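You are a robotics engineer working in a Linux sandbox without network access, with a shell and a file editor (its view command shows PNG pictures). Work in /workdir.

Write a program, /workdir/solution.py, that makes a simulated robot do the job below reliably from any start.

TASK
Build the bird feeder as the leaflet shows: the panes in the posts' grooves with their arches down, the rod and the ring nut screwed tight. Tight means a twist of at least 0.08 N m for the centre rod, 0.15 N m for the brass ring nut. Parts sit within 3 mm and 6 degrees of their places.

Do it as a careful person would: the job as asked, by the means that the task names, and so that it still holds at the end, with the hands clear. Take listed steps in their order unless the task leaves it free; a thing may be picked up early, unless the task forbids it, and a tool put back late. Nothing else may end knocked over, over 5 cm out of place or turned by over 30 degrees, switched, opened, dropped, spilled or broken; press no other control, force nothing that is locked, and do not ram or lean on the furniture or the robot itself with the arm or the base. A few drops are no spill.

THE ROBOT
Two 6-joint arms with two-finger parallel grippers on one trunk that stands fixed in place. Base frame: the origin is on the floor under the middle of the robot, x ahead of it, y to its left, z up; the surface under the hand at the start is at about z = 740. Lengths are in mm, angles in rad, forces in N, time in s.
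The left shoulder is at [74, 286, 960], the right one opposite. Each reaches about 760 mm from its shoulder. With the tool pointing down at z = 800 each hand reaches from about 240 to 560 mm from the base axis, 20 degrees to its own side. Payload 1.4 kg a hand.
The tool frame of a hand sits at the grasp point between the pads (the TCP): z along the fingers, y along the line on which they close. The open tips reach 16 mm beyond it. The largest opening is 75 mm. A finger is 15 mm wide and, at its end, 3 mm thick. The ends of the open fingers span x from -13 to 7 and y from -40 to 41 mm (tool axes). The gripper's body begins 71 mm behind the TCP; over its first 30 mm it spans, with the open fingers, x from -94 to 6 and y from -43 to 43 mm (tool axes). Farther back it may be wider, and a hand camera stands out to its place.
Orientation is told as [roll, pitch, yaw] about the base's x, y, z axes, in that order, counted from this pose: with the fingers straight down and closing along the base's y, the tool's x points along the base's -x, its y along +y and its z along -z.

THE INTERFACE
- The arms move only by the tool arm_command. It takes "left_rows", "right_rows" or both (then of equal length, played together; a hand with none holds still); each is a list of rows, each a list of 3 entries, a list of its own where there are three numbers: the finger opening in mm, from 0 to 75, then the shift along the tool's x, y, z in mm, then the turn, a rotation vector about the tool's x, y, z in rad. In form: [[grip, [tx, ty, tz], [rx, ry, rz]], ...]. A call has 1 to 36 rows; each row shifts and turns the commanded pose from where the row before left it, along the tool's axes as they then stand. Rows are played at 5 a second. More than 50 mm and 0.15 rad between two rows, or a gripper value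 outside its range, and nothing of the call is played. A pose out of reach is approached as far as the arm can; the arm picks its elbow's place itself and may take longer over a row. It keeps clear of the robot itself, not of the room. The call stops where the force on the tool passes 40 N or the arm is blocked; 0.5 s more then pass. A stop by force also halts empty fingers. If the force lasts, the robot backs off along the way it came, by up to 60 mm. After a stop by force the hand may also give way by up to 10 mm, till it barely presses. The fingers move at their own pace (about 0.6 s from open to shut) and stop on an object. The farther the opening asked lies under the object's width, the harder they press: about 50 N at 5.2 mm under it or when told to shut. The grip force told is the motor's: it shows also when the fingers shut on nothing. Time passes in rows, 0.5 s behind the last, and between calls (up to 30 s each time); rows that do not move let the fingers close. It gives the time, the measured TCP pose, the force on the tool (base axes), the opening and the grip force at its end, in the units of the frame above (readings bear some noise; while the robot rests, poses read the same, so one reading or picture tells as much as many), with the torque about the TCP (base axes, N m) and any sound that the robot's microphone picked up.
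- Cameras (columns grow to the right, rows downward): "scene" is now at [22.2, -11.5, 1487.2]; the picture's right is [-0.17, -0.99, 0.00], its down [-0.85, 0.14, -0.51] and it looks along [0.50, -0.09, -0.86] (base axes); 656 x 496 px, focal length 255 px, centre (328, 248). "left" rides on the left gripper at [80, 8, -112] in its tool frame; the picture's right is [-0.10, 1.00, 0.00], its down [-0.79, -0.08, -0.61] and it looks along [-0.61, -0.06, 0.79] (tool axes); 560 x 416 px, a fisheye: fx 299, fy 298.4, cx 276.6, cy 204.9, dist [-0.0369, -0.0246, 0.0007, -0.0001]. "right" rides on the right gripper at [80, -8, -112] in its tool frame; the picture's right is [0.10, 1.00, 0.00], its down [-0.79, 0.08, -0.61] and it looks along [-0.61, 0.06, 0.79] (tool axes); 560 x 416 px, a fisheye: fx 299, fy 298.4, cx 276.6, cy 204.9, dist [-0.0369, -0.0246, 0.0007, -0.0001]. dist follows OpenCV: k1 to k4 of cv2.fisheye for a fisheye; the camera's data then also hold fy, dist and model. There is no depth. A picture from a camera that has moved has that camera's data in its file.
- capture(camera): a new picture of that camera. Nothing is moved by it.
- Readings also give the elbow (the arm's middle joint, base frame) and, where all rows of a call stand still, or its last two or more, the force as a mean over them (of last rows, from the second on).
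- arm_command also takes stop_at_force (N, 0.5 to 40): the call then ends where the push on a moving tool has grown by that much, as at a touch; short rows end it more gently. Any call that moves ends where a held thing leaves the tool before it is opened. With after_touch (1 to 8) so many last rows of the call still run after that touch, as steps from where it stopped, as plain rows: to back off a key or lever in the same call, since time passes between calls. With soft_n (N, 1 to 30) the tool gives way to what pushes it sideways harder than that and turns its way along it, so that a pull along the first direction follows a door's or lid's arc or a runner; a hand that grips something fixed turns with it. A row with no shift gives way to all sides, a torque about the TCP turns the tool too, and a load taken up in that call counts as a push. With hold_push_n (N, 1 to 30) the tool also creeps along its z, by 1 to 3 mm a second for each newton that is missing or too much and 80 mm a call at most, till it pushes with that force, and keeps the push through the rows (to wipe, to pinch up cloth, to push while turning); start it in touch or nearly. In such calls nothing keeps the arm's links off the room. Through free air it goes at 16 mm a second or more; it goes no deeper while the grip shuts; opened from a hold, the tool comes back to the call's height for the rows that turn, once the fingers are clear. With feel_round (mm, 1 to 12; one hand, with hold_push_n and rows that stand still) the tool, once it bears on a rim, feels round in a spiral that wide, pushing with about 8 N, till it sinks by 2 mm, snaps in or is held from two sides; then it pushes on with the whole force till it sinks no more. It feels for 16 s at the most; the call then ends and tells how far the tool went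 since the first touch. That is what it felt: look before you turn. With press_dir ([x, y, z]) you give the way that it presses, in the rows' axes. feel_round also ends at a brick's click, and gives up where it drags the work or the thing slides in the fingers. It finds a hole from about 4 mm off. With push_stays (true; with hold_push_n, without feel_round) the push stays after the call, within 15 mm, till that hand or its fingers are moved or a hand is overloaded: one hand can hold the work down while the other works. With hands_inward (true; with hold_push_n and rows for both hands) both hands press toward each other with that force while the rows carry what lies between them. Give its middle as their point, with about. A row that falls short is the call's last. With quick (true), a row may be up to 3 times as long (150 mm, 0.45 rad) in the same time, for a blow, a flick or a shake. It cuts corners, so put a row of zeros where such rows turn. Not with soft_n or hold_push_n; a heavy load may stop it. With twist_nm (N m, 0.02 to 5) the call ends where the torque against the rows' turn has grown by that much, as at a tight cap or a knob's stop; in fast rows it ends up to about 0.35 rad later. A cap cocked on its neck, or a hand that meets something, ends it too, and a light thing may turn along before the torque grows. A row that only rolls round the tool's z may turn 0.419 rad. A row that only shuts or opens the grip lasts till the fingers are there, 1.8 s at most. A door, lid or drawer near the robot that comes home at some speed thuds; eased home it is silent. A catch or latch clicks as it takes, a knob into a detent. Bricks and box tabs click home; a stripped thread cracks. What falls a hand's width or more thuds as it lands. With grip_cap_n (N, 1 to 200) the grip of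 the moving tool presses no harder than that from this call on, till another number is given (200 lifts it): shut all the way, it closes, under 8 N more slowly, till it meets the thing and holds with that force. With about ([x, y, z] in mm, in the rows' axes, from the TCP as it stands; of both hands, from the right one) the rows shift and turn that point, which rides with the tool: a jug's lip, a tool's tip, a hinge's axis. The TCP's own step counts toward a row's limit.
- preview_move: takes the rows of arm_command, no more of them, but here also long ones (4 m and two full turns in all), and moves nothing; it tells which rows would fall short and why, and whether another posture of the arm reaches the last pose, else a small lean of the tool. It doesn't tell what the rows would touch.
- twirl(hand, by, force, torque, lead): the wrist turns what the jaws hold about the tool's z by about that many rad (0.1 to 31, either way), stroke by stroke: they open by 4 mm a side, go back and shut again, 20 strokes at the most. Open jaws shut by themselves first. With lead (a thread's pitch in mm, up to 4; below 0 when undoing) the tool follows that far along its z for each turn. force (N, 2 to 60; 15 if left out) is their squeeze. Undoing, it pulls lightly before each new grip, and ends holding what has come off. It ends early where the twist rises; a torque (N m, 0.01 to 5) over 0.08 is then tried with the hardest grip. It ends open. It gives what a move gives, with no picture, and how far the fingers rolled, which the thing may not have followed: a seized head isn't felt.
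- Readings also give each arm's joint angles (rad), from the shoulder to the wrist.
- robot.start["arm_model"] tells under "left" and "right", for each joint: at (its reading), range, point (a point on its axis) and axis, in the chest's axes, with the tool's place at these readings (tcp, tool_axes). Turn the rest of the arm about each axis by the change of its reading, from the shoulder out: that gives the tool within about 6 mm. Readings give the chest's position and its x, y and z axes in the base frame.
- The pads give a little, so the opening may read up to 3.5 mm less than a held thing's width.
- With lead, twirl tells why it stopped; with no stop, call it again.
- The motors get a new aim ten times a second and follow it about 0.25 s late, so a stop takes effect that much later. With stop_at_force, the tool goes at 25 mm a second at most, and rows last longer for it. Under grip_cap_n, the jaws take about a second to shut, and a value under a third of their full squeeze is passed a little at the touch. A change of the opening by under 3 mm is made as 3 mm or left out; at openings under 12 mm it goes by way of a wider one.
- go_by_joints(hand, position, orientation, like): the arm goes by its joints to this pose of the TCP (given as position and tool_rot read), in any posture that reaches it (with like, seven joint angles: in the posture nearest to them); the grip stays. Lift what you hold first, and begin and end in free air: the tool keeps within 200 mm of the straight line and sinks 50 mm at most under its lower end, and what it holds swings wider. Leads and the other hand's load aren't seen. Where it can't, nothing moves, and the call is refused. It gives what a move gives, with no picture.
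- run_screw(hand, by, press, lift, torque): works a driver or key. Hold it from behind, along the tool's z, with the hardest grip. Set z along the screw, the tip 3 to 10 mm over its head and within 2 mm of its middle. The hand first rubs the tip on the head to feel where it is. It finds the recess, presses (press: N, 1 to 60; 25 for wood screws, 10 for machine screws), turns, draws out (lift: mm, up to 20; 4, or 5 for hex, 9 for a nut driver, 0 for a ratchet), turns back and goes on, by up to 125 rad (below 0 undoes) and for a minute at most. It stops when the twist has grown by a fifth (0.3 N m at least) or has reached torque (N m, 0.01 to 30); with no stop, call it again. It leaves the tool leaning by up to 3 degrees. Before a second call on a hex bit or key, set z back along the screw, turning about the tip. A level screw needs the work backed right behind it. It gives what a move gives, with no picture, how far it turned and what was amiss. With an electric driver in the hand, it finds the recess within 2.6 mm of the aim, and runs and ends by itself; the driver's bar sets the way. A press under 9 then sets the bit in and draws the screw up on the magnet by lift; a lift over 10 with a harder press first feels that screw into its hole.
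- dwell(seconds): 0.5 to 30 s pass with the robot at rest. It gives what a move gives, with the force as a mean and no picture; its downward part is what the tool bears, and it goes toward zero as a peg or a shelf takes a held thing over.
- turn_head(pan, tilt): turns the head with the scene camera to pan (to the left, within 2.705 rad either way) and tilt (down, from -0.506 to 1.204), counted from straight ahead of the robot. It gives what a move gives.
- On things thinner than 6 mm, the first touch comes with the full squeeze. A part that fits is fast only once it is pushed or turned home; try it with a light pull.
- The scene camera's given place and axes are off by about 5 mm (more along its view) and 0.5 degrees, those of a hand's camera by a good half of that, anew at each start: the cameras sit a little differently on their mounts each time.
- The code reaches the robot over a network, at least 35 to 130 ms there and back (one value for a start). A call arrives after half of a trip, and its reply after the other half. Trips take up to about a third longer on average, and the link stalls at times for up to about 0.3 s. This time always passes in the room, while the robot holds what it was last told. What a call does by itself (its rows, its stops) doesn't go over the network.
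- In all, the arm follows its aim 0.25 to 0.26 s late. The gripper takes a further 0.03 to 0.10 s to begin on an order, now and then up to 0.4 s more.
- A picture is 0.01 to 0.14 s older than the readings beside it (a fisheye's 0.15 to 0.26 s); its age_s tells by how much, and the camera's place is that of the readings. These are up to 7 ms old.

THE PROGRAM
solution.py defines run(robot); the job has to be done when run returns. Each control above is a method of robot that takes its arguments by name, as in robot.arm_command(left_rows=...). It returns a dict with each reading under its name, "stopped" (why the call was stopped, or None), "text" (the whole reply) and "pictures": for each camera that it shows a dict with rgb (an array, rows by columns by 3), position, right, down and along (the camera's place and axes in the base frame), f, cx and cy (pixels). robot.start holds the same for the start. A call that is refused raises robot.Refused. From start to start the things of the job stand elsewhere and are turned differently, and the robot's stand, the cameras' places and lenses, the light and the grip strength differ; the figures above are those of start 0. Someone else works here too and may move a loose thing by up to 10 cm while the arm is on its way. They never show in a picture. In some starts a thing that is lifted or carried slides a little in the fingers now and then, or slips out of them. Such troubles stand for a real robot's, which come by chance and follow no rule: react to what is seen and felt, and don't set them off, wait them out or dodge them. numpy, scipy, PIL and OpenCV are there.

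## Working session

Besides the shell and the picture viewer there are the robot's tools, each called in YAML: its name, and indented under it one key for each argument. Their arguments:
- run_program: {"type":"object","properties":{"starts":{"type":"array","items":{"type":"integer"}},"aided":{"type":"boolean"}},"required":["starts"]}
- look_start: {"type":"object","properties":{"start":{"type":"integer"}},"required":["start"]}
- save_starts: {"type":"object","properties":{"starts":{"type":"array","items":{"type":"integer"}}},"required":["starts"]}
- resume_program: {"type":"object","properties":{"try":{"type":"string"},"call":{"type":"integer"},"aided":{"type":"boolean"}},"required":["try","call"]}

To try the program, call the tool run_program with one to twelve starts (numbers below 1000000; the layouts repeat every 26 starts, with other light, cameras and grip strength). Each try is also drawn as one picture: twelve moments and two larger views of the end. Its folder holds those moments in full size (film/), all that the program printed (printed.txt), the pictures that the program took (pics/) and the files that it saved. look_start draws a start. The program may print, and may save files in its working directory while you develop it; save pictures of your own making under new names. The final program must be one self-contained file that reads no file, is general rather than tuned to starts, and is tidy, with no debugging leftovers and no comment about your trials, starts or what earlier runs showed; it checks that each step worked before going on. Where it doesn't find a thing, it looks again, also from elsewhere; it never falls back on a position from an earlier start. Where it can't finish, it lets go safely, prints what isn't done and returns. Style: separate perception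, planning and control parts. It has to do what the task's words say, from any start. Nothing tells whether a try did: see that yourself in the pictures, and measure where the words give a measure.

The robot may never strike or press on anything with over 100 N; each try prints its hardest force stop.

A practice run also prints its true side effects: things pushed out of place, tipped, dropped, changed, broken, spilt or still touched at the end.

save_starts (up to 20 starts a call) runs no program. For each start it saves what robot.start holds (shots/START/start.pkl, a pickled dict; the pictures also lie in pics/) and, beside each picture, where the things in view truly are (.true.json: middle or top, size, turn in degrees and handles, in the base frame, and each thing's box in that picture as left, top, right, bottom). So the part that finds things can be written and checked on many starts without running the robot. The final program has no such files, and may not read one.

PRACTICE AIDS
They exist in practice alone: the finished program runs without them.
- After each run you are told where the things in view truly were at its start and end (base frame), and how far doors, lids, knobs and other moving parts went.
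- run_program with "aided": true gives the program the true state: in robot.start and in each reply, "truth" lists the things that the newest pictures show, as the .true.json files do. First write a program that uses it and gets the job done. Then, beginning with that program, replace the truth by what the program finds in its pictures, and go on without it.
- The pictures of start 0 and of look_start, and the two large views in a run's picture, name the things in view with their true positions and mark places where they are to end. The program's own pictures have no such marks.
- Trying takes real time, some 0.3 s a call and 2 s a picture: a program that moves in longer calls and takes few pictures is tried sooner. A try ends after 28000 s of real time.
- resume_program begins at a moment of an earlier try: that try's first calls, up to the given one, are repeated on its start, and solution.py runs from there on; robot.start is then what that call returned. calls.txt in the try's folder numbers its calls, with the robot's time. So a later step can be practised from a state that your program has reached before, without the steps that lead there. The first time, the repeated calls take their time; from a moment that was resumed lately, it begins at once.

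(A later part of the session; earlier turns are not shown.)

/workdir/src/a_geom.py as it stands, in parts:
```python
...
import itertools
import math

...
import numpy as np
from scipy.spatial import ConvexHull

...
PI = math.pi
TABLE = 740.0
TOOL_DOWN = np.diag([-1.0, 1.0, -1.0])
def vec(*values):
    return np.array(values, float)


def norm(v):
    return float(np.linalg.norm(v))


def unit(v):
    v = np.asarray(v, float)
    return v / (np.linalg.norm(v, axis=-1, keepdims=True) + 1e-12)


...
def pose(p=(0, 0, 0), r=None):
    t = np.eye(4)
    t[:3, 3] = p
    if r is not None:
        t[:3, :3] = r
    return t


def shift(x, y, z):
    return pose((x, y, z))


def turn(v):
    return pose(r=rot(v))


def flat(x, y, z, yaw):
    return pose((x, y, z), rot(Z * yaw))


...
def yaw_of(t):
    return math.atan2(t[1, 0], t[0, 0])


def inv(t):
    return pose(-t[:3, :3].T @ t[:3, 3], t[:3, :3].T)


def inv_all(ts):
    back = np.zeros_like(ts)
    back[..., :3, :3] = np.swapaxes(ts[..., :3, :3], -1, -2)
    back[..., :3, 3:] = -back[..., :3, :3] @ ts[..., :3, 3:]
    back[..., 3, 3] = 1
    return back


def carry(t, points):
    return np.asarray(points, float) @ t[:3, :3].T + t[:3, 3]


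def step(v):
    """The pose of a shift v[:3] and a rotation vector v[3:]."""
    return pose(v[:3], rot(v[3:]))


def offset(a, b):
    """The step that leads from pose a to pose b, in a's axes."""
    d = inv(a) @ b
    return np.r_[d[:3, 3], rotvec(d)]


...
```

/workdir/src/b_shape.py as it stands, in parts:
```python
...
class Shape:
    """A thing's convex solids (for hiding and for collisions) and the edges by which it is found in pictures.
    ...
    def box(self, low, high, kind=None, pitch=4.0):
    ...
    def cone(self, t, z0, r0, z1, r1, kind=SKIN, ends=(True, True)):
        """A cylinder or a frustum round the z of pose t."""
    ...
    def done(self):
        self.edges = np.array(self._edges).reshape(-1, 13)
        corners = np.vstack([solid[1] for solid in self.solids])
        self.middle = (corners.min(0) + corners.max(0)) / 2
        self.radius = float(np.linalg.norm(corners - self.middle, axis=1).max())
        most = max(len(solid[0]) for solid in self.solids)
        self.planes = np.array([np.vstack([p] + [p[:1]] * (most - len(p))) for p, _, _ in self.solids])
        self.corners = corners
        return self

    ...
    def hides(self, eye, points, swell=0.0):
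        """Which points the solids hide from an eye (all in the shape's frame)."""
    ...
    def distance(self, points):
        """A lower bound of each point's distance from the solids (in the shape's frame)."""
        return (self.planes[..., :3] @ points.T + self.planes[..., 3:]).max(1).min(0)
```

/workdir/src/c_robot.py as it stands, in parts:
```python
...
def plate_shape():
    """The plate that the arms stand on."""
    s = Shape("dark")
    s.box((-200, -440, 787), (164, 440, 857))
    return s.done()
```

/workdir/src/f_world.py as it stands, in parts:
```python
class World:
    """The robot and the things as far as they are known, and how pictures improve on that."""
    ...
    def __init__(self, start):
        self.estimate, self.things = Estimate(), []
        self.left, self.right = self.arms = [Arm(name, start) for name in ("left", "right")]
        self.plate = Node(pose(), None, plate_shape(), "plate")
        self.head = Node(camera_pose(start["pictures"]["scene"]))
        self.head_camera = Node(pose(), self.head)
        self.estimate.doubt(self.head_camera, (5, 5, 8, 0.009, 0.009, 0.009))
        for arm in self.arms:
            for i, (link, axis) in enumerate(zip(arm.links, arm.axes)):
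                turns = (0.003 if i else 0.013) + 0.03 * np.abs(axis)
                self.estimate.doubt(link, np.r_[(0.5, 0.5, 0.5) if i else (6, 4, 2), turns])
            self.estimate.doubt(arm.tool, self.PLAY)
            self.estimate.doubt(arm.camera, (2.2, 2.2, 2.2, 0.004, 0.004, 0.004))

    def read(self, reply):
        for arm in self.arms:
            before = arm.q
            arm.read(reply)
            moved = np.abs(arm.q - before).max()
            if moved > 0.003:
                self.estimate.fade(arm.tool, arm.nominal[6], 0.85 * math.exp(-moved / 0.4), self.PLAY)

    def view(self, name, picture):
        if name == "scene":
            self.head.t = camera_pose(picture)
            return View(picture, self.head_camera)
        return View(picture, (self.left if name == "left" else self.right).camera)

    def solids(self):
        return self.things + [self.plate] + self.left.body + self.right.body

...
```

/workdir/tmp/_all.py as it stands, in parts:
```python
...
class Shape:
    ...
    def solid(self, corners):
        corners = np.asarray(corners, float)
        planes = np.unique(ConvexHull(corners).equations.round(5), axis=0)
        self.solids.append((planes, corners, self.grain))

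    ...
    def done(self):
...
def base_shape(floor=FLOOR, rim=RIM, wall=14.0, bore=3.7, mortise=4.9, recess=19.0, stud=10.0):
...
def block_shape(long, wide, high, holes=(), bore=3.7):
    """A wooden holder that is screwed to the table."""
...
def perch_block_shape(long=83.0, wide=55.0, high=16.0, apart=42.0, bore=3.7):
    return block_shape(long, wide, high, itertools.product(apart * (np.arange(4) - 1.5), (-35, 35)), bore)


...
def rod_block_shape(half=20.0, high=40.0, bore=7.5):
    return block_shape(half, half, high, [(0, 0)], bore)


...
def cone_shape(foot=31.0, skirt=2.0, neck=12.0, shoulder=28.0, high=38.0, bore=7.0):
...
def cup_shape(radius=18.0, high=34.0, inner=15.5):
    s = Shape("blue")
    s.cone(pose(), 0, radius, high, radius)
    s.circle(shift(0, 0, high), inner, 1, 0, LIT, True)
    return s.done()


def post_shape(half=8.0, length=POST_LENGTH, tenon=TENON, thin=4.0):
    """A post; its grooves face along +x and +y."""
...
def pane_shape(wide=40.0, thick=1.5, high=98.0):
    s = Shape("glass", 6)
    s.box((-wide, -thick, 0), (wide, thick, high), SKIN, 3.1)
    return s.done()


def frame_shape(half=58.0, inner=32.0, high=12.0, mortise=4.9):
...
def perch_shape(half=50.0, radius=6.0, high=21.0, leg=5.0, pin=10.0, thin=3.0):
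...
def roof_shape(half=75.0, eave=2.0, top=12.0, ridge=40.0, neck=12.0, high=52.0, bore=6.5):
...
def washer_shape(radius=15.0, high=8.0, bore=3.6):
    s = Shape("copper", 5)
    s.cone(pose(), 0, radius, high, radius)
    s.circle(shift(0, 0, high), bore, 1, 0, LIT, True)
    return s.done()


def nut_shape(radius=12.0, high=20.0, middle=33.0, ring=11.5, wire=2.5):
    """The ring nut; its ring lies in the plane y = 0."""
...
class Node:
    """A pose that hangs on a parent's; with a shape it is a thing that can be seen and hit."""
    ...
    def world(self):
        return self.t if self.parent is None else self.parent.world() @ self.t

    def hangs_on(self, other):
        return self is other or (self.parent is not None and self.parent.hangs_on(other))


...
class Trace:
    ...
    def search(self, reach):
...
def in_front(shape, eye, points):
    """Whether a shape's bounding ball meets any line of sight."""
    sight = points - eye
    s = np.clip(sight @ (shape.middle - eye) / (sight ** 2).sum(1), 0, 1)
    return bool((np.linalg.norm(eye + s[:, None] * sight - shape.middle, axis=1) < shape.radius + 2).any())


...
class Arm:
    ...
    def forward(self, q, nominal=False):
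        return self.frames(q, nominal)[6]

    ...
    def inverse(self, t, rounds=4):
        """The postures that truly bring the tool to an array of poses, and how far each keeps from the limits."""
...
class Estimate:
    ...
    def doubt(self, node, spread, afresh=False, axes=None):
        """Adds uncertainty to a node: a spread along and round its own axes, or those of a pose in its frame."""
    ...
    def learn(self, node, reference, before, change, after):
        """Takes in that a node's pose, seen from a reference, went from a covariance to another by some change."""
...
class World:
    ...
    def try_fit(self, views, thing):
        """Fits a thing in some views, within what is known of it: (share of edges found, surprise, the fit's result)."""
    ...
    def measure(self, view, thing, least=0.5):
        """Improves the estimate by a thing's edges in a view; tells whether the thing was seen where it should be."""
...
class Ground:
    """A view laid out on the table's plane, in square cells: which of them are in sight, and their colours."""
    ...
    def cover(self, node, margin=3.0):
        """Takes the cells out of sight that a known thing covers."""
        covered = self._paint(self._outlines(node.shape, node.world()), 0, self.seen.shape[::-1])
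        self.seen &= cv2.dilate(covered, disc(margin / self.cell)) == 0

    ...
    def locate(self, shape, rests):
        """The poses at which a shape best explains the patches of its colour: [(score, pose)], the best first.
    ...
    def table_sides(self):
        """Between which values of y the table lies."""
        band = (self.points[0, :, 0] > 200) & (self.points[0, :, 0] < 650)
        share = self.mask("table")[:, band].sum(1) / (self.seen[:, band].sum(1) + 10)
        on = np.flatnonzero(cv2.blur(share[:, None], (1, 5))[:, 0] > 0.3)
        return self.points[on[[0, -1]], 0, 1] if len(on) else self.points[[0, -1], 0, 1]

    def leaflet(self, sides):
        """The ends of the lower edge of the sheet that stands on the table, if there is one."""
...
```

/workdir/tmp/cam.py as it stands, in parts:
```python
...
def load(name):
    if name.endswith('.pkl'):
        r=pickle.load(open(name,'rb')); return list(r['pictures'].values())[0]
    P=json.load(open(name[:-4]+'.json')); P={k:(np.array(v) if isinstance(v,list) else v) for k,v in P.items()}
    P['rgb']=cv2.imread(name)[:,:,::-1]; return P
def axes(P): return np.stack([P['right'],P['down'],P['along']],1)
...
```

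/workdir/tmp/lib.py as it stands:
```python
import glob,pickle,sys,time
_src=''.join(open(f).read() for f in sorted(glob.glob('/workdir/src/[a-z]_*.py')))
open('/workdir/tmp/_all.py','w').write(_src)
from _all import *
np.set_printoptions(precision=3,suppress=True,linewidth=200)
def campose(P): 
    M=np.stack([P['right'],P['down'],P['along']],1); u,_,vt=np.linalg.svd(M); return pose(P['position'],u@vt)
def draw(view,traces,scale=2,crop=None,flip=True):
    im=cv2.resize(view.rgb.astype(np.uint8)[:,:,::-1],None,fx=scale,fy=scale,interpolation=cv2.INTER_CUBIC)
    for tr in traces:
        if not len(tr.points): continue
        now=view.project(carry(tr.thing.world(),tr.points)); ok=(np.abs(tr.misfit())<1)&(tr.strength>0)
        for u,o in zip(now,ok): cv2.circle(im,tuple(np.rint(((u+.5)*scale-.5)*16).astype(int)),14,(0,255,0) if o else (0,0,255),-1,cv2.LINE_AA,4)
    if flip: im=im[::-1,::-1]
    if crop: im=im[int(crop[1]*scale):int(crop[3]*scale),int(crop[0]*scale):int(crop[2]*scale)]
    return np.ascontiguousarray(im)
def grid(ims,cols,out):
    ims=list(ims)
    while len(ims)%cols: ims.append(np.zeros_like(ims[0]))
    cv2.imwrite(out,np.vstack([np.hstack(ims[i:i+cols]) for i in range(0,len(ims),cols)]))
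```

View /workdir/tmp/a.png

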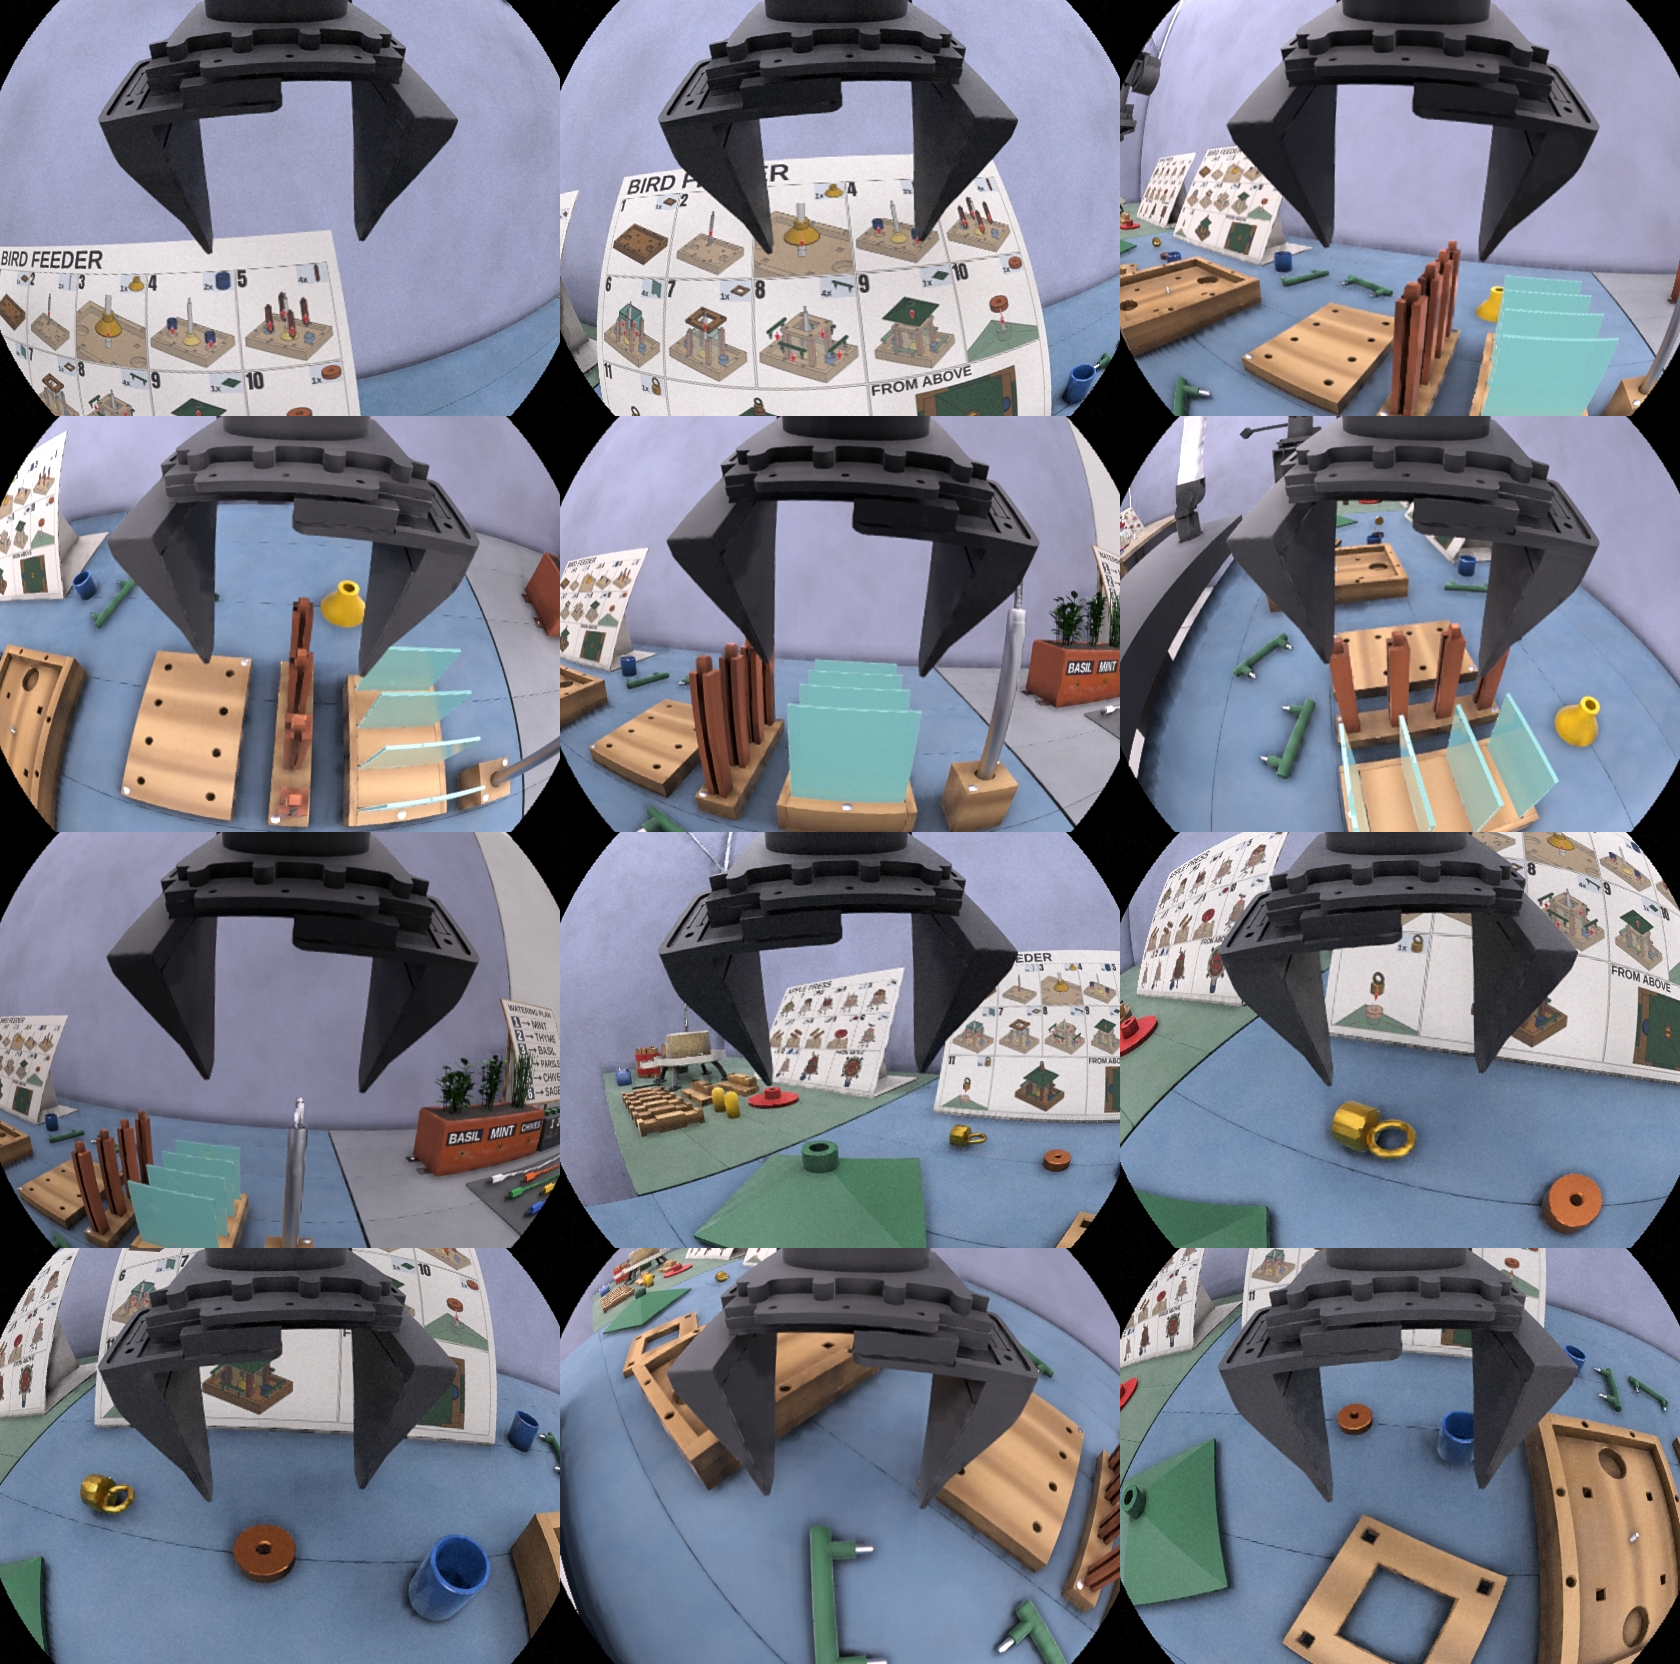

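```bash
cd /workdir && python3 - <<'E'
import re
s=open('src/b_shape.py').read()
s=s.replace("""        self.middle = (corners.min(0) + corners.max(0)) / 2
""","""        self.low, self.high = corners.min(0), corners.max(0)
        self.middle = (self.low + self.high) / 2
""")
open('src/b_shape.py','w').write(s)
s=open('src/c_robot.py').read()
s=s.replace('''    """The plate that the arms stand on."""
    s = Shape("dark")
    s.box((-200, -440, 787), (164, 440, 857))
''','''    """The plate that the arms stand on, with their feet."""
    s = Shape("dark")
    s.box((-200, -440, 787), (164, 440, 857))
    for side in (-1, 1):
        s.cone(shift(60, side * 300, 0), 857, 50, 900, 50, None)
''')
open('src/c_robot.py','w').write(s)
E
cat > src/i_route.py <<'E'


# ======================================================================================================================
# Planning: clearance, routes and places to look from
# ======================================================================================================================

class Trouble(Exception):
    """Something did not go as planned; the step has to be thought out anew."""


class Room:
    """The obstacles as they stand at one moment, over the table."""

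    FAR = 25.0

    def __init__(self, nodes):
        self.nodes = nodes
        self.backs = inv_all(np.array([node.world() for node in nodes]))
        self.lows = np.array([node.shape.low for node in nodes])[:, None]
        self.highs = np.array([node.shape.high for node in nodes])[:, None]

    def gaps(self, shape, poses):
        """How far a shape keeps from the obstacles at each of some poses, up to FAR."""
        middles = poses[:, :3, :3] @ shape.middle + poses[:, :3, 3]
        local = middles @ self.backs[:, :3, :3].transpose(0, 2, 1) + self.backs[:, None, :3, 3]
        near = np.linalg.norm(local - np.clip(local, self.lows, self.highs), axis=-1) < shape.radius + self.FAR
        least, beads = np.full(len(poses), self.FAR), shape.beads
        for m in np.flatnonzero(near.any(1)):
            rows = np.flatnonzero(near[m] & (least > -3))
            t = self.backs[m] @ poses[rows]
            points = beads[:, :3] @ t[:, :3, :3].transpose(0, 2, 1) + t[:, None, :3, 3]
            reach = self.FAR + beads[:, 3].max()
            row, bead = np.nonzero(((points > self.lows[m] - reach) & (points < self.highs[m] + reach)).all(-1))
            if len(row):
                np.minimum.at(least, rows[row], self.nodes[m].shape.distance(points[row, bead]) - beads[bead, 3])
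        return least

    def gaps_over_table(self, shape, poses):
        heights = (poses[:, 2, :3] @ shape.corners.T).min(1) + poses[:, 2, 3] - TABLE
        return np.minimum(heights - 1, self.gaps(shape, poses))

    def clearance(self, arm, postures, gap, load=None):
        """How far an arm keeps from everything in each posture; load is a held shape and its pose in the tool."""
        frames = arm.frames(postures)
        tool = frames[6]
        hand = hand_parts(arm, tool, gap) + ([(load[0], tool @ load[1])] if load else [])
        limbs = [(arm.joints[i].shape, frames[i]) for i in (1, 2, 3)]
        least = np.min([self.gaps_over_table(shape, poses) for shape, poses in hand + limbs], 0)
        upper_arm, back = Room([Node(pose(), None, arm.joints[1].shape)]), inv_all(frames[1])
        return np.min([least] + [upper_arm.gaps(shape, back @ poses) for shape, poses in hand], 0)


def hand_parts(arm, tools, gap):
    """The shapes of a hand and their poses, for an array of tool poses and one opening or one for each."""
    parts = [(arm.tool.shape, tools), (arm.case.shape, tools)]
    for finger, side in zip(arm.fingers, (1, -1)):
        poses = tools.copy()
        poses[:, :3, 3] += side * np.reshape(gap, (-1, 1)) / 2 * tools[:, :3, 1]
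        parts.append((finger.shape, poses))
    return parts


def room_for(world, arm, without=()):
    """What an arm has to keep clear of."""
    nodes = world.solids() + world.zones
    return Room([n for n in nodes if not n.hangs_on(arm.links[0]) and not any(n is other for other in without)])


def load_of(arm):
    return arm.held and (arm.held.shape, arm.held.t)


def travel(a, b):
    """A measure, in mm, of the way between postures."""
    return np.linalg.norm((a - b) * (380, 380, 380, 300, 300, 280), axis=-1)


def moved_by(t, shifts):
    """A pose, or an array of poses, shifted in the room's axes."""
    shifts = np.asarray(shifts, float)
    moved = np.array(np.broadcast_to(t, np.broadcast_shapes(t.shape[:-2], shifts.shape[:-1]) + (4, 4)))
    moved[..., :3, 3] += shifts
    return moved


def folded(arm, heading):
    """A posture with the hand drawn in, high up and pointing down."""
    return vec(-arm.side * heading, 0.0, 1.55, 1.35, PI / 2, 0.0)


def via_postures(arm, ends, rng):
    """Postures that may lead round obstacles between two others."""
    postures = []
    for q in ends:
        t = arm.forward(q)
        inward = unit((arm.foot - t[:3, 3]) * (1, 1, 0))
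        ways = [Z, Z + 0.8 * inward, -t[:3, 2], inward + 0.3 * Z]
        poses = moved_by(t, [way * length for way in ways for length in (35, 90, 170)])
        raised, room = arm.inverse(poses, 2)
        postures += list(raised[room > 0.02]) + [folded(arm, -arm.side * q[0])]
        postures += [q - vec(0, back, 0, 0, 0, 0) for back in (0.2, 0.45)]
    blend = ends[0] + rng.uniform(-0.1, 1.1, (24, 1)) * (ends[1] - ends[0])
    postures += list(blend + rng.normal((0, -0.35, 0, 0, 0, 0), (0.2, 0.2, 0.3, 0.3, 0.25, 0.4), (24, 6)))
    postures = np.array(postures)
    return postures[arm.room(postures) > 0.02]


def plan_route(room, arm, start, goal, gap, load):
    """A dense, clear path of postures from one to another, and the clearance along it."""
    ends = np.array([start, goal])
    at_ends = room.clearance(arm, ends, gap, load)

    def leg(a, b, margin):
        postures = np.linspace(a, b, int(travel(a, b) / 14) + 2)
        clear = room.clearance(arm, postures, gap, load)
        needed = np.minimum(margin, (at_ends - 1.5 + 0.008 * margin * travel(postures[:, None], ends)).min(1))
        return (postures, clear) if (clear >= needed).all() else None

    direct = leg(start, goal, 18)
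    if direct:
        return [direct]
    for seed, margin in enumerate((18, 10, 4, 2)):
        vias = via_postures(arm, ends, np.random.default_rng(seed))
        nodes = np.vstack([ends, vias[room.clearance(arm, vias, gap, load) > margin / 2]])
        costs, legs = travel(nodes[:, None], nodes) + 100, {}
        while len(legs) < 70:
            total, before = dijkstra(costs, indices=1, return_predecessors=True)
            if total[0] > 1e5:
                break
            chain = [0]
            while chain[-1] != 1:
                chain.append(before[chain[-1]])
            for a, b in zip(chain, chain[1:]):
                if (a, b) not in legs:
                    legs[a, b] = leg(nodes[a], nodes[b], margin)
                if legs[a, b] is None:
                    costs[a, b] = costs[b, a] = 1e6
                    break
            else:
                return [legs[pair] for pair in zip(chain, chain[1:])]
    raise Trouble("no clear way for the %s arm" % arm.name)


def paced(arm, postures, top):
    """The postures, a row apart, that run along a dense path from rest to rest, at up to top mm a row."""
    tools = arm.forward(postures, nominal=True)
    turns = np.linalg.norm(np.diff(tools[:, :3, :3], axis=0), axis=(1, 2)) / math.sqrt(2)
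    way = np.r_[0, np.cumsum(np.maximum(np.linalg.norm(np.diff(tools[:, :3, 3], axis=0), axis=1), 330 * turns) + 1e-6)]
    s = np.linspace(0, way[-1], 200)
    top = np.interp(s, way, np.broadcast_to(top, way.shape))
    speed = np.sqrt((top[None] ** 2 + 30 * np.abs(s[:, None] - s)).min(1))
    speed = np.minimum(speed, np.sqrt(30 * np.minimum(s, way[-1] - s) + 25))
    time = np.r_[0, np.cumsum(np.diff(s) * 2 / (speed[1:] + speed[:-1]))]
    at = np.interp(np.linspace(0, time[-1], math.ceil(time[-1]) + 1)[1:], time, s)
    return np.stack([np.interp(at, way, column) for column in postures.T], 1)


def straight(arm, a, b):
    """The dense path of postures that takes the tool straight from pose a to pose b."""
    way = offset(a, b)
    count = int(max(norm(way[:3]) / 8, norm(way[3:]) / 0.04)) + 2
    postures, room = arm.inverse([a @ step(way * share) for share in np.linspace(0, 1, count)])
    if room[1:].min() < -0.01:
        raise Trouble("out of the %s arm's reach" % arm.name)
    return postures


def first_clear(order, check, batch=24, most=400):
    """The first of some candidates, given by their indices, that passes a check made in batches; or None."""
    for begin in range(0, min(len(order), most), batch):
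        chosen = order[begin:begin + batch]
        passed = check(chosen)
        if passed.any():
            return chosen[passed.argmax()]
    return None


def plan_look(world, arm, point, distance, rng, wish=None, ignoring=()):
    """A posture from which the hand's camera sees a point; wish gives the cost of postures and lines of sight."""
    count = 700
    heading = math.atan2(*(point - arm.foot)[1::-1])
    yaws, leans, rolls = rng.uniform((-1.7, -0.35, -0.7), (1.7, 1.0, 0.7), (count, 3)).T
    turns = Rotation.from_euler("ZYX", np.c_[heading + yaws, -leans, rolls]).as_matrix() @ TOOL_DOWN
    sight = turns @ arm.camera.t[:3, :3] @ unit(vec(0, -0.3, 1))
    distances = distance * rng.uniform(1, 1.4, (count, 1))
    eyes = point - sight * distances
    tools = np.tile(pose(), (count, 1, 1))
    tools[:, :3, :3], tools[:, :3, 3] = turns, eyes - turns @ arm.camera.t[:3, 3]
    postures, room = arm.inverse(tools, 2)
    cost = distances[:, 0] / distance + (wish(postures, sight) if wish else travel(postures, arm.q) / 800 + sight[:, 2])
    space = room_for(world, arm)
    blinds = [node for node in space.nodes if node.name != "zone" and not any(node is other for other in ignoring)]

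    def check(chosen):
        clear = space.clearance(arm, postures[chosen], 75, load_of(arm)) > 20
        for node in blinds:
            back = inv(node.world())
            near = carry(back, point + (eyes[chosen] - point) * 0.1)
            if in_front(node.shape, carry(back, point), carry(back, eyes[chosen])):
                clear &= [not node.shape.hides(a, b[None])[0] for a, b in zip(near, carry(back, eyes[chosen]))]
        return clear

    order = np.flatnonzero(room > 0.08)
    best = first_clear(order[np.argsort(cost[order])], check)
    if best is None:
        raise Trouble("no place to look from for the %s arm" % arm.name)
    return postures[best]
E
cat > src/m_drive.py <<'E'


# ======================================================================================================================
# Control: playing paths as rows
# ======================================================================================================================

class Driver:
    """Moves the arms along paths of postures and keeps track of what they were last told."""

    SHAKE = np.outer([16, -13, 11, -9, 7, -6, 5, -4, 3, -2, 0], [1, 1, -1, 1, 1, 1]) / 1000
    DRAG = vec(3, 5, 2.4, 2.2, 1.5, 1) / 1000

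    def __init__(self, robot, world):
        self.robot, self.world = robot, world
        self.aims = {arm: arm.q.copy() for arm in world.arms}
        self.grips = {arm: 75.0 for arm in world.arms}
        self.reply = robot.start

    def _rows(self, arm, postures):
        rows, before = [], self.aims[arm]
        for q in postures:
            for count in itertools.count(1):
                stops = np.linspace(before, q, count + 1)
                tools = arm.forward(stops, nominal=True)
                ways = np.array([offset(a, b) for a, b in zip(tools, tools[1:])])
                if (np.linalg.norm(ways.reshape(-1, 2, 3), axis=2) < (49.5, 0.149)).all():
                    break
            rows += [(stop, [self.grips[arm], way[:3].tolist(), way[3:].tolist()]) for stop, way in zip(stops[1:], ways)]
            before = q
        return rows

    def play(self, arm, postures, **options):
        """Plays postures, one to a row; raises Trouble if the arm was stopped or could not follow."""
        rows = self._rows(arm, postures)
        for begin in range(0, len(rows), 36):
            stops, part = zip(*rows[begin:begin + 36])
            self.reply = self.robot.arm_command(**{arm.name + "_rows": list(part)}, **options)
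            self.world.read(self.reply)
            self.aims[arm] = stops[-1]
            short = re.search("out of reach|would meet[^.\n]*", self.reply["text"])
            if self.reply["stopped"] or short:
                self.aims[arm] = arm.q.copy()
                raise Trouble("the %s arm stopped: %s" % (arm.name, self.reply["stopped"] or short.group()))

    def _finish(self, arm, postures, settle):
        """Plays a path and comes to rest; to settle, a dying shake frees the joints of their friction."""
        goal = postures[-1]
        self.play(arm, np.vstack([postures, goal + self.SHAKE if settle else [goal]]))
        if settle:
            self.aims[arm] = goal + 0.7 * (arm.q - goal)

    def go(self, arm, goal, settle=False, without=()):
        """Goes to a posture by a clear route."""
        room = room_for(self.world, arm, without)
        gap = arm.gap if arm.held else max(arm.gap, self.grips[arm])
        legs = plan_route(room, arm, self.aims[arm], goal, gap, load_of(arm))
        rows = [paced(arm, postures, np.clip(10 + 2.2 * clear, 12, 46)) for postures, clear in legs]
        self._finish(arm, np.vstack(rows), settle)

    def glide(self, arm, goal, top=20.0, settle=False):
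        """Takes the tool straight to a pose."""
        self._finish(arm, paced(arm, straight(arm, arm.forward(self.aims[arm]), goal), top), settle)

    def grip(self, arm, opening, force=200.0):
        self.grips[arm] = float(np.clip(opening, 0, 75))
        self.play(arm, [self.aims[arm]], grip_cap_n=force)

    def look(self, name):
        return self.world.view(name, self.robot.capture(camera=name)["pictures"][name])
E
sed -i 's/^import math$/import math\nimport re/; s/^from scipy.spatial import ConvexHull/from scipy.sparse.csgraph import dijkstra\nfrom scipy.spatial import ConvexHull\nfrom scipy.spatial.transform import Rotation/' src/a_geom.py
sed -i 's/self.estimate, self.things = Estimate(), \[\]/self.estimate, self.things, self.zones = Estimate(), [], []/' src/f_world.py
cd tmp && python3 - <<'E'
from lib import *
S=pickle.load(open('../shots/0/start.pkl','rb')); W=World(S)
for a in W.arms:
    print(a.low,a.high,a.q,a.foot); 
    for h in (0,1.57*a.side):
        q=folded(a,h); print(a.forward(q)[:3,3],a.forward(q)[:3,2],a.room(q))
a=W.left; R=room_for(W,a); t=time.time(); print([len(n.shape.beads) for n in a.body],time.time()-t)
t=time.time(); L=plan_route(R,a,a.q,folded(a,1.57),75,None); print(len(L),time.time()-t,L[0][1].min(),len(paced(a,L[0][0],46)))
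t=time.time(); q=plan_look(W,a,vec(500,50,770),200,np.random.default_rng(0)); print(q,time.time()-t,a.forward(q))
E
grep -h -i -B1 -A1 "would meet\|out of reach" ../runs/*/printed.txt | head -20; head -5 ../runs/007_start1/calls.txt | cut -c1-300
```

```text
[-2.583 -1.536  0.035 -1.536  0.035 -2.059] [3.019 2.059 2.7   1.536 3.107 2.059] [0.768 0.293 1.541 1.307 1.574 0.766] [ 60.  300.1 919. ]
[ 338.59  300.1  1045.16] [ 0.239 -0.    -0.971] 0.1858899999999999
[  60.222  578.69  1045.16 ] [ 0.     0.239 -0.971] 0.1858899999999999
[-2.583 -1.536  0.035 -1.536  0.035 -2.059] [3.019 2.059 2.7   1.536 3.107 2.059] [-0.67   0.086  1.794  1.258  1.58  -0.672] [  60.  -299.9  919. ]
[ 338.59 -299.9  1045.16] [ 0.239  0.    -0.971] 0.1858899999999999
[  60.222 -578.49  1045.16 ] [ 0.    -0.239 -0.971] 0.1858899999999999
[148, 134, 103, 326, 96, 254, 325] 0.04777193069458008
1 0.0014350414276123047 25.0 19
[0.369 0.711 1.435 0.691 1.445 1.054] 0.007428407669067383 [[ -0.781  -0.58    0.231 486.356]
 [ -0.623   0.749  -0.224  72.219]
 [ -0.043  -0.319  -0.947 846.996]
 [  0.      0.      0.      1.   ]]
left_elbow: [107.9, 317.0, 1222.0]
left hand out of reach, approached as far as the arm can: row 5 (row 5: joint 4 at its end (1 is at the shoulder); short by 36.0 mm and 0.052 rad)
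right_position: [296.7, -408.4, 964.7]
--
small 28.750367403030396
NOTE None ["right hand out of reach, approached as far as the arm can: row 2 (row 2: the arm would meet the robot's body; short by 18.0 mm and 0.0 rad)"]
NOTE None ["right hand out of reach, approached as far as the arm can: row 1 (row 1: the arm would meet the robot's body; short by 10.0 mm and 0.0 rad)"]
NOTE None ["right hand out of reach, approached as far as the arm can: row 1 (row 1: the arm would meet the robot's body; short by 3.0 mm and 0.0 rad)"]
NOTE None ["right hand out of reach, approached as far as the arm can: row 1 (row 1: the arm would meet the robot's body; short by 3.0 mm and 0.0 rad)"]
NOTE None ["right hand out of reach, approached as far as the arm can: row 1 (row 1: the arm would meet the robot's body; short by 3.0 mm and 0.0 rad)"]
NOTE None ["right hand out of reach, approached as far as the arm can: row 1 (row 1: the arm would meet the robot's body; short by 3.0 mm and 0.0 rad)"]
NOTE None ["right hand out of reach, approached as far as the arm can: row 1 (row 1: the arm would meet the robot's body; short by 3.0 mm and 0.0 rad)"]
press 70.43142557144165
--
head pan, tilt: [0.054, 0.97]
NOTE None ['right hand out of reach, approached as far as the arm can: row 2 (row 2: the arm would meet the other arm; short by 6.0 mm and 0.14 rad)']
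1 1.2 s arm_command
2 2.8 s arm_command
3 4.4 s arm_command
4 5.7 s arm_command
5 7.1 s arm_command
```

```bash
cd /workdir && cat > build.py <<'E'
import glob,sys
src=''.join(open(f).read() for f in sorted(glob.glob('/workdir/src/[a-z]_*.py')))
for f in sys.argv[1:]: src+='\n\n'+open(f).read()
compile(src,'solution.py','exec')
open('/workdir/solution.py','w').write(src)
E
cat > tmp/rec.py <<'E'
# ---- development recorder
import pickle,time,os,zlib
np.set_printoptions(precision=2,suppress=True,linewidth=200)
class Recorder:
    def __init__(s,robot):
        s.r=robot; s.start=robot.start; s.Refused=robot.Refused; s.f=open('log.pkl','wb'); s.n=0; s.tag=''; s.t=0; s.wait=0
        s.put(('start',{},robot.start,''))
    def put(s,x):
        r=dict(x[2]); r['pictures']={k:{**p,'rgb':cv2.imencode('.png',p['rgb'])[1]} for k,p in r.get('pictures',{}).items()}
        pickle.dump((x[0],x[1],r,x[3]),s.f); s.f.flush()
    def __getattr__(s,name):
        def call(**kw):
            t=time.time(); r=getattr(s.r,name)(**kw); s.wait+=time.time()-t; s.n+=1; s.t=r.get('time',s.t); s.put((name,kw,r,s.tag)); return r
        return call
E
cat > tmp/gather.py <<'E'
def row(shape,ts):
    g=Shape(shape.colour)
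    for t in ts:
        for _,c,_ in shape.solids: g.solid(carry(t,c))
    return g.done()
def lying(shape,r):
    t=turn(r); return shift(0,0,-carry(t,shape.corners)[:,2].min())@t
def run(robot):
    robot=Recorder(robot); W=World(robot.start); D=Driver(robot,W); rng=np.random.default_rng(0); E=W.estimate
    W.zones.append(Node(pose(),None,block_shape(600,1000,1),'zone')); W.zones[0].t=shift(800,0,900)
    for a in W.arms:
        v=W.view(a.name,robot.start['pictures'][a.name])
        for f in a.fingers: E.doubt(f,(.1,.15,.1,1e-4,1e-4,1e-4)); print(W.measure(v,f),end=' ')
        D.go(a,folded(a,1.6*a.side))
    W.zones.pop()
    W.read(robot.turn_head(pan=0,tilt=1.05)); robot.tag='scene'; v=D.look('scene')
    G=Ground(v,(165,-850),(900,950),2.5,W.blinds()); sides=G.table_sides(); lf=G.leaflet(sides)
    y=G.points[...,1]; G.seen&=(y>sides[0]-40)&(y<sides[1]+10)
    if lf:
        G.seen&=~((G.points[...,0]>lf[0])&(y>lf[1]-10))
        z=Shape('paper'); z.box((lf[0]-5,lf[1]-10,740),(lf[0]+200,lf[2]+10,1060)); W.zones.append(Node(pose(),None,z.done(),'zone'))
    for lo,hi in ((sides[0]-30,-1500),(sides[1]+30,1500)):
        z=Shape('paper'); z.box((300,lo,740),(1200,hi,950)); W.zones.append(Node(pose(),None,z.done(),'zone'))
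    PT=[shift(46*i-69,0,14) for i in range(4)]; NT=[flat(40*i-60,0,4,PI/2) for i in range(4)]
    I=pose(); P=perch_shape(); N=nut_shape()
    kinds=[('post_rack',row(post_shape(),PT),[(I,PI)],1),('pane_rack',row(pane_shape(),NT),[(I,PI)],1),('base',base_shape(),[(I,PI)],1),('block',perch_block_shape(),[(I,PI)],1),('frame',frame_shape(),[(I,PI/2)],1),('rod_block',rod_block_shape(),[(I,PI/2)],1),
     ('roof',roof_shape(),[(I,PI/2)],1),('cone',cone_shape(),[(I,0)],1),('perch',P,[(lying(P,X*PI/2),2*PI),(shift(0,0,16),PI)],4),('cup',cup_shape(),[(I,0)],2),('washer',washer_shape(),[(I,0)],1),('nut',N,[(lying(N,X*PI/2),2*PI)],1)]
    T={}
    for name,sh,rests,n in kinds:
        for k in range(n):
            F=G.locate(sh,rests)
            if not F or F[0][0]<.3: print('miss',name); continue
            sc,t=F[0]; print(name,round(sc,2),t[:3,3].round(),round(yaw_of(t),2),end='; ')
            node=Node(t,None,sh,name); T.setdefault(name,[]).append(node); W.things.append(node)
            if name!='block': G.cover(node,6)
            else: sv=G.seen.copy(); G.cover(node); G.seen|=sv&(G.hue<-110)
            for nm,s2,kid,s3,ts in (('post_rack',post_rack_shape,'post',post_shape,PT),('pane_rack',pane_rack_shape,'pane',pane_shape,NT),('rod_block',rod_block_shape,'rod',rod_shape,[shift(0,0,12)])):
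                if name==nm:
                    node.shape=s2(); G.cover(node)
                    for u in ts: kidn=Node(u,node,s3(),kid); T.setdefault(kid,[]).append(kidn); W.things.append(kidn)
    base=T['base'][0]; E.doubt(base,(15,15,.05,1e-4,1e-4,.05)); print('base',W.measure(v,base,.4))
    def snap(a,q,tag):
        D.go(a,q); robot.tag=tag; v=D.look(a.name); sh,su,res=W.try_fit([v],base)
        if sh>.45 and su<40: E.learn(*res)
        if tag=='cal': print(a.name,round(sh,2),round(su,1),res[3].round(2))
    targets={'left':[('roof',0,30,170,6),('frame',0,6,140,6),('washer',0,4,110,5),('nut',0,20,110,8),('cup',0,17,120,3),('cup',1,17,120,3)],
      'right':[('post',0,100,100,5),('post',0,10,130,4),('post',2,60,170,4),('pane',0,50,150,6),('pane',2,20,170,4),('rod',0,170,100,4),('rod_block',0,30,150,4),('block',0,16,160,5),('cone',0,20,120,5),('perch',0,12,120,3),('perch',1,12,120,3),('perch',2,12,120,3),('perch',3,12,120,3)]}
    for a in W.arms:
        def series(tag,p,dist,n,ign):
            seen=[]
            for i in range(n):
                def wish(q,s):
                    c=travel(q,a.q)/3000
                    for u,qq in seen: c=c+2*np.exp(-((s-u)**2).sum(1)/.5)
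                    return c
                try:
                    q=plan_look(W,a,p,dist,rng,wish,ign); snap(a,q,tag); seen.append((unit(p-a.camera.world()[:3,3]),q))
                except Trouble as e: print(tag,e); break
        series('cal',base.world()[:3,3]+30*Z,260,3,[base]); series('cal',base.world()[:3,3]+30*Z,150,3,[base])
        for name,k,h,dist,n in targets[a.name]:
            if k<len(T.get(name,[])):
                node=T[name][k]; series(f'{name}{k}',carry(node.world(),(0,0,h)),dist,n,[node,node.parent]+[x for x in W.things if x.name=='pane' and name=='pane'])
        series('cal',base.world()[:3,3]+30*Z,200,2,[base])
        D.go(a,folded(a,1.0*a.side))
    pickle.dump({k:[n.world() for n in v] for k,v in T.items()},open('things.pkl','wb'))
    print('calls',robot.n,'sim',robot.t,'wait',robot.wait,'cpu',time.process_time())
E
python3 build.py tmp/rec.py tmp/gather.py
```

```text
(no output)
```

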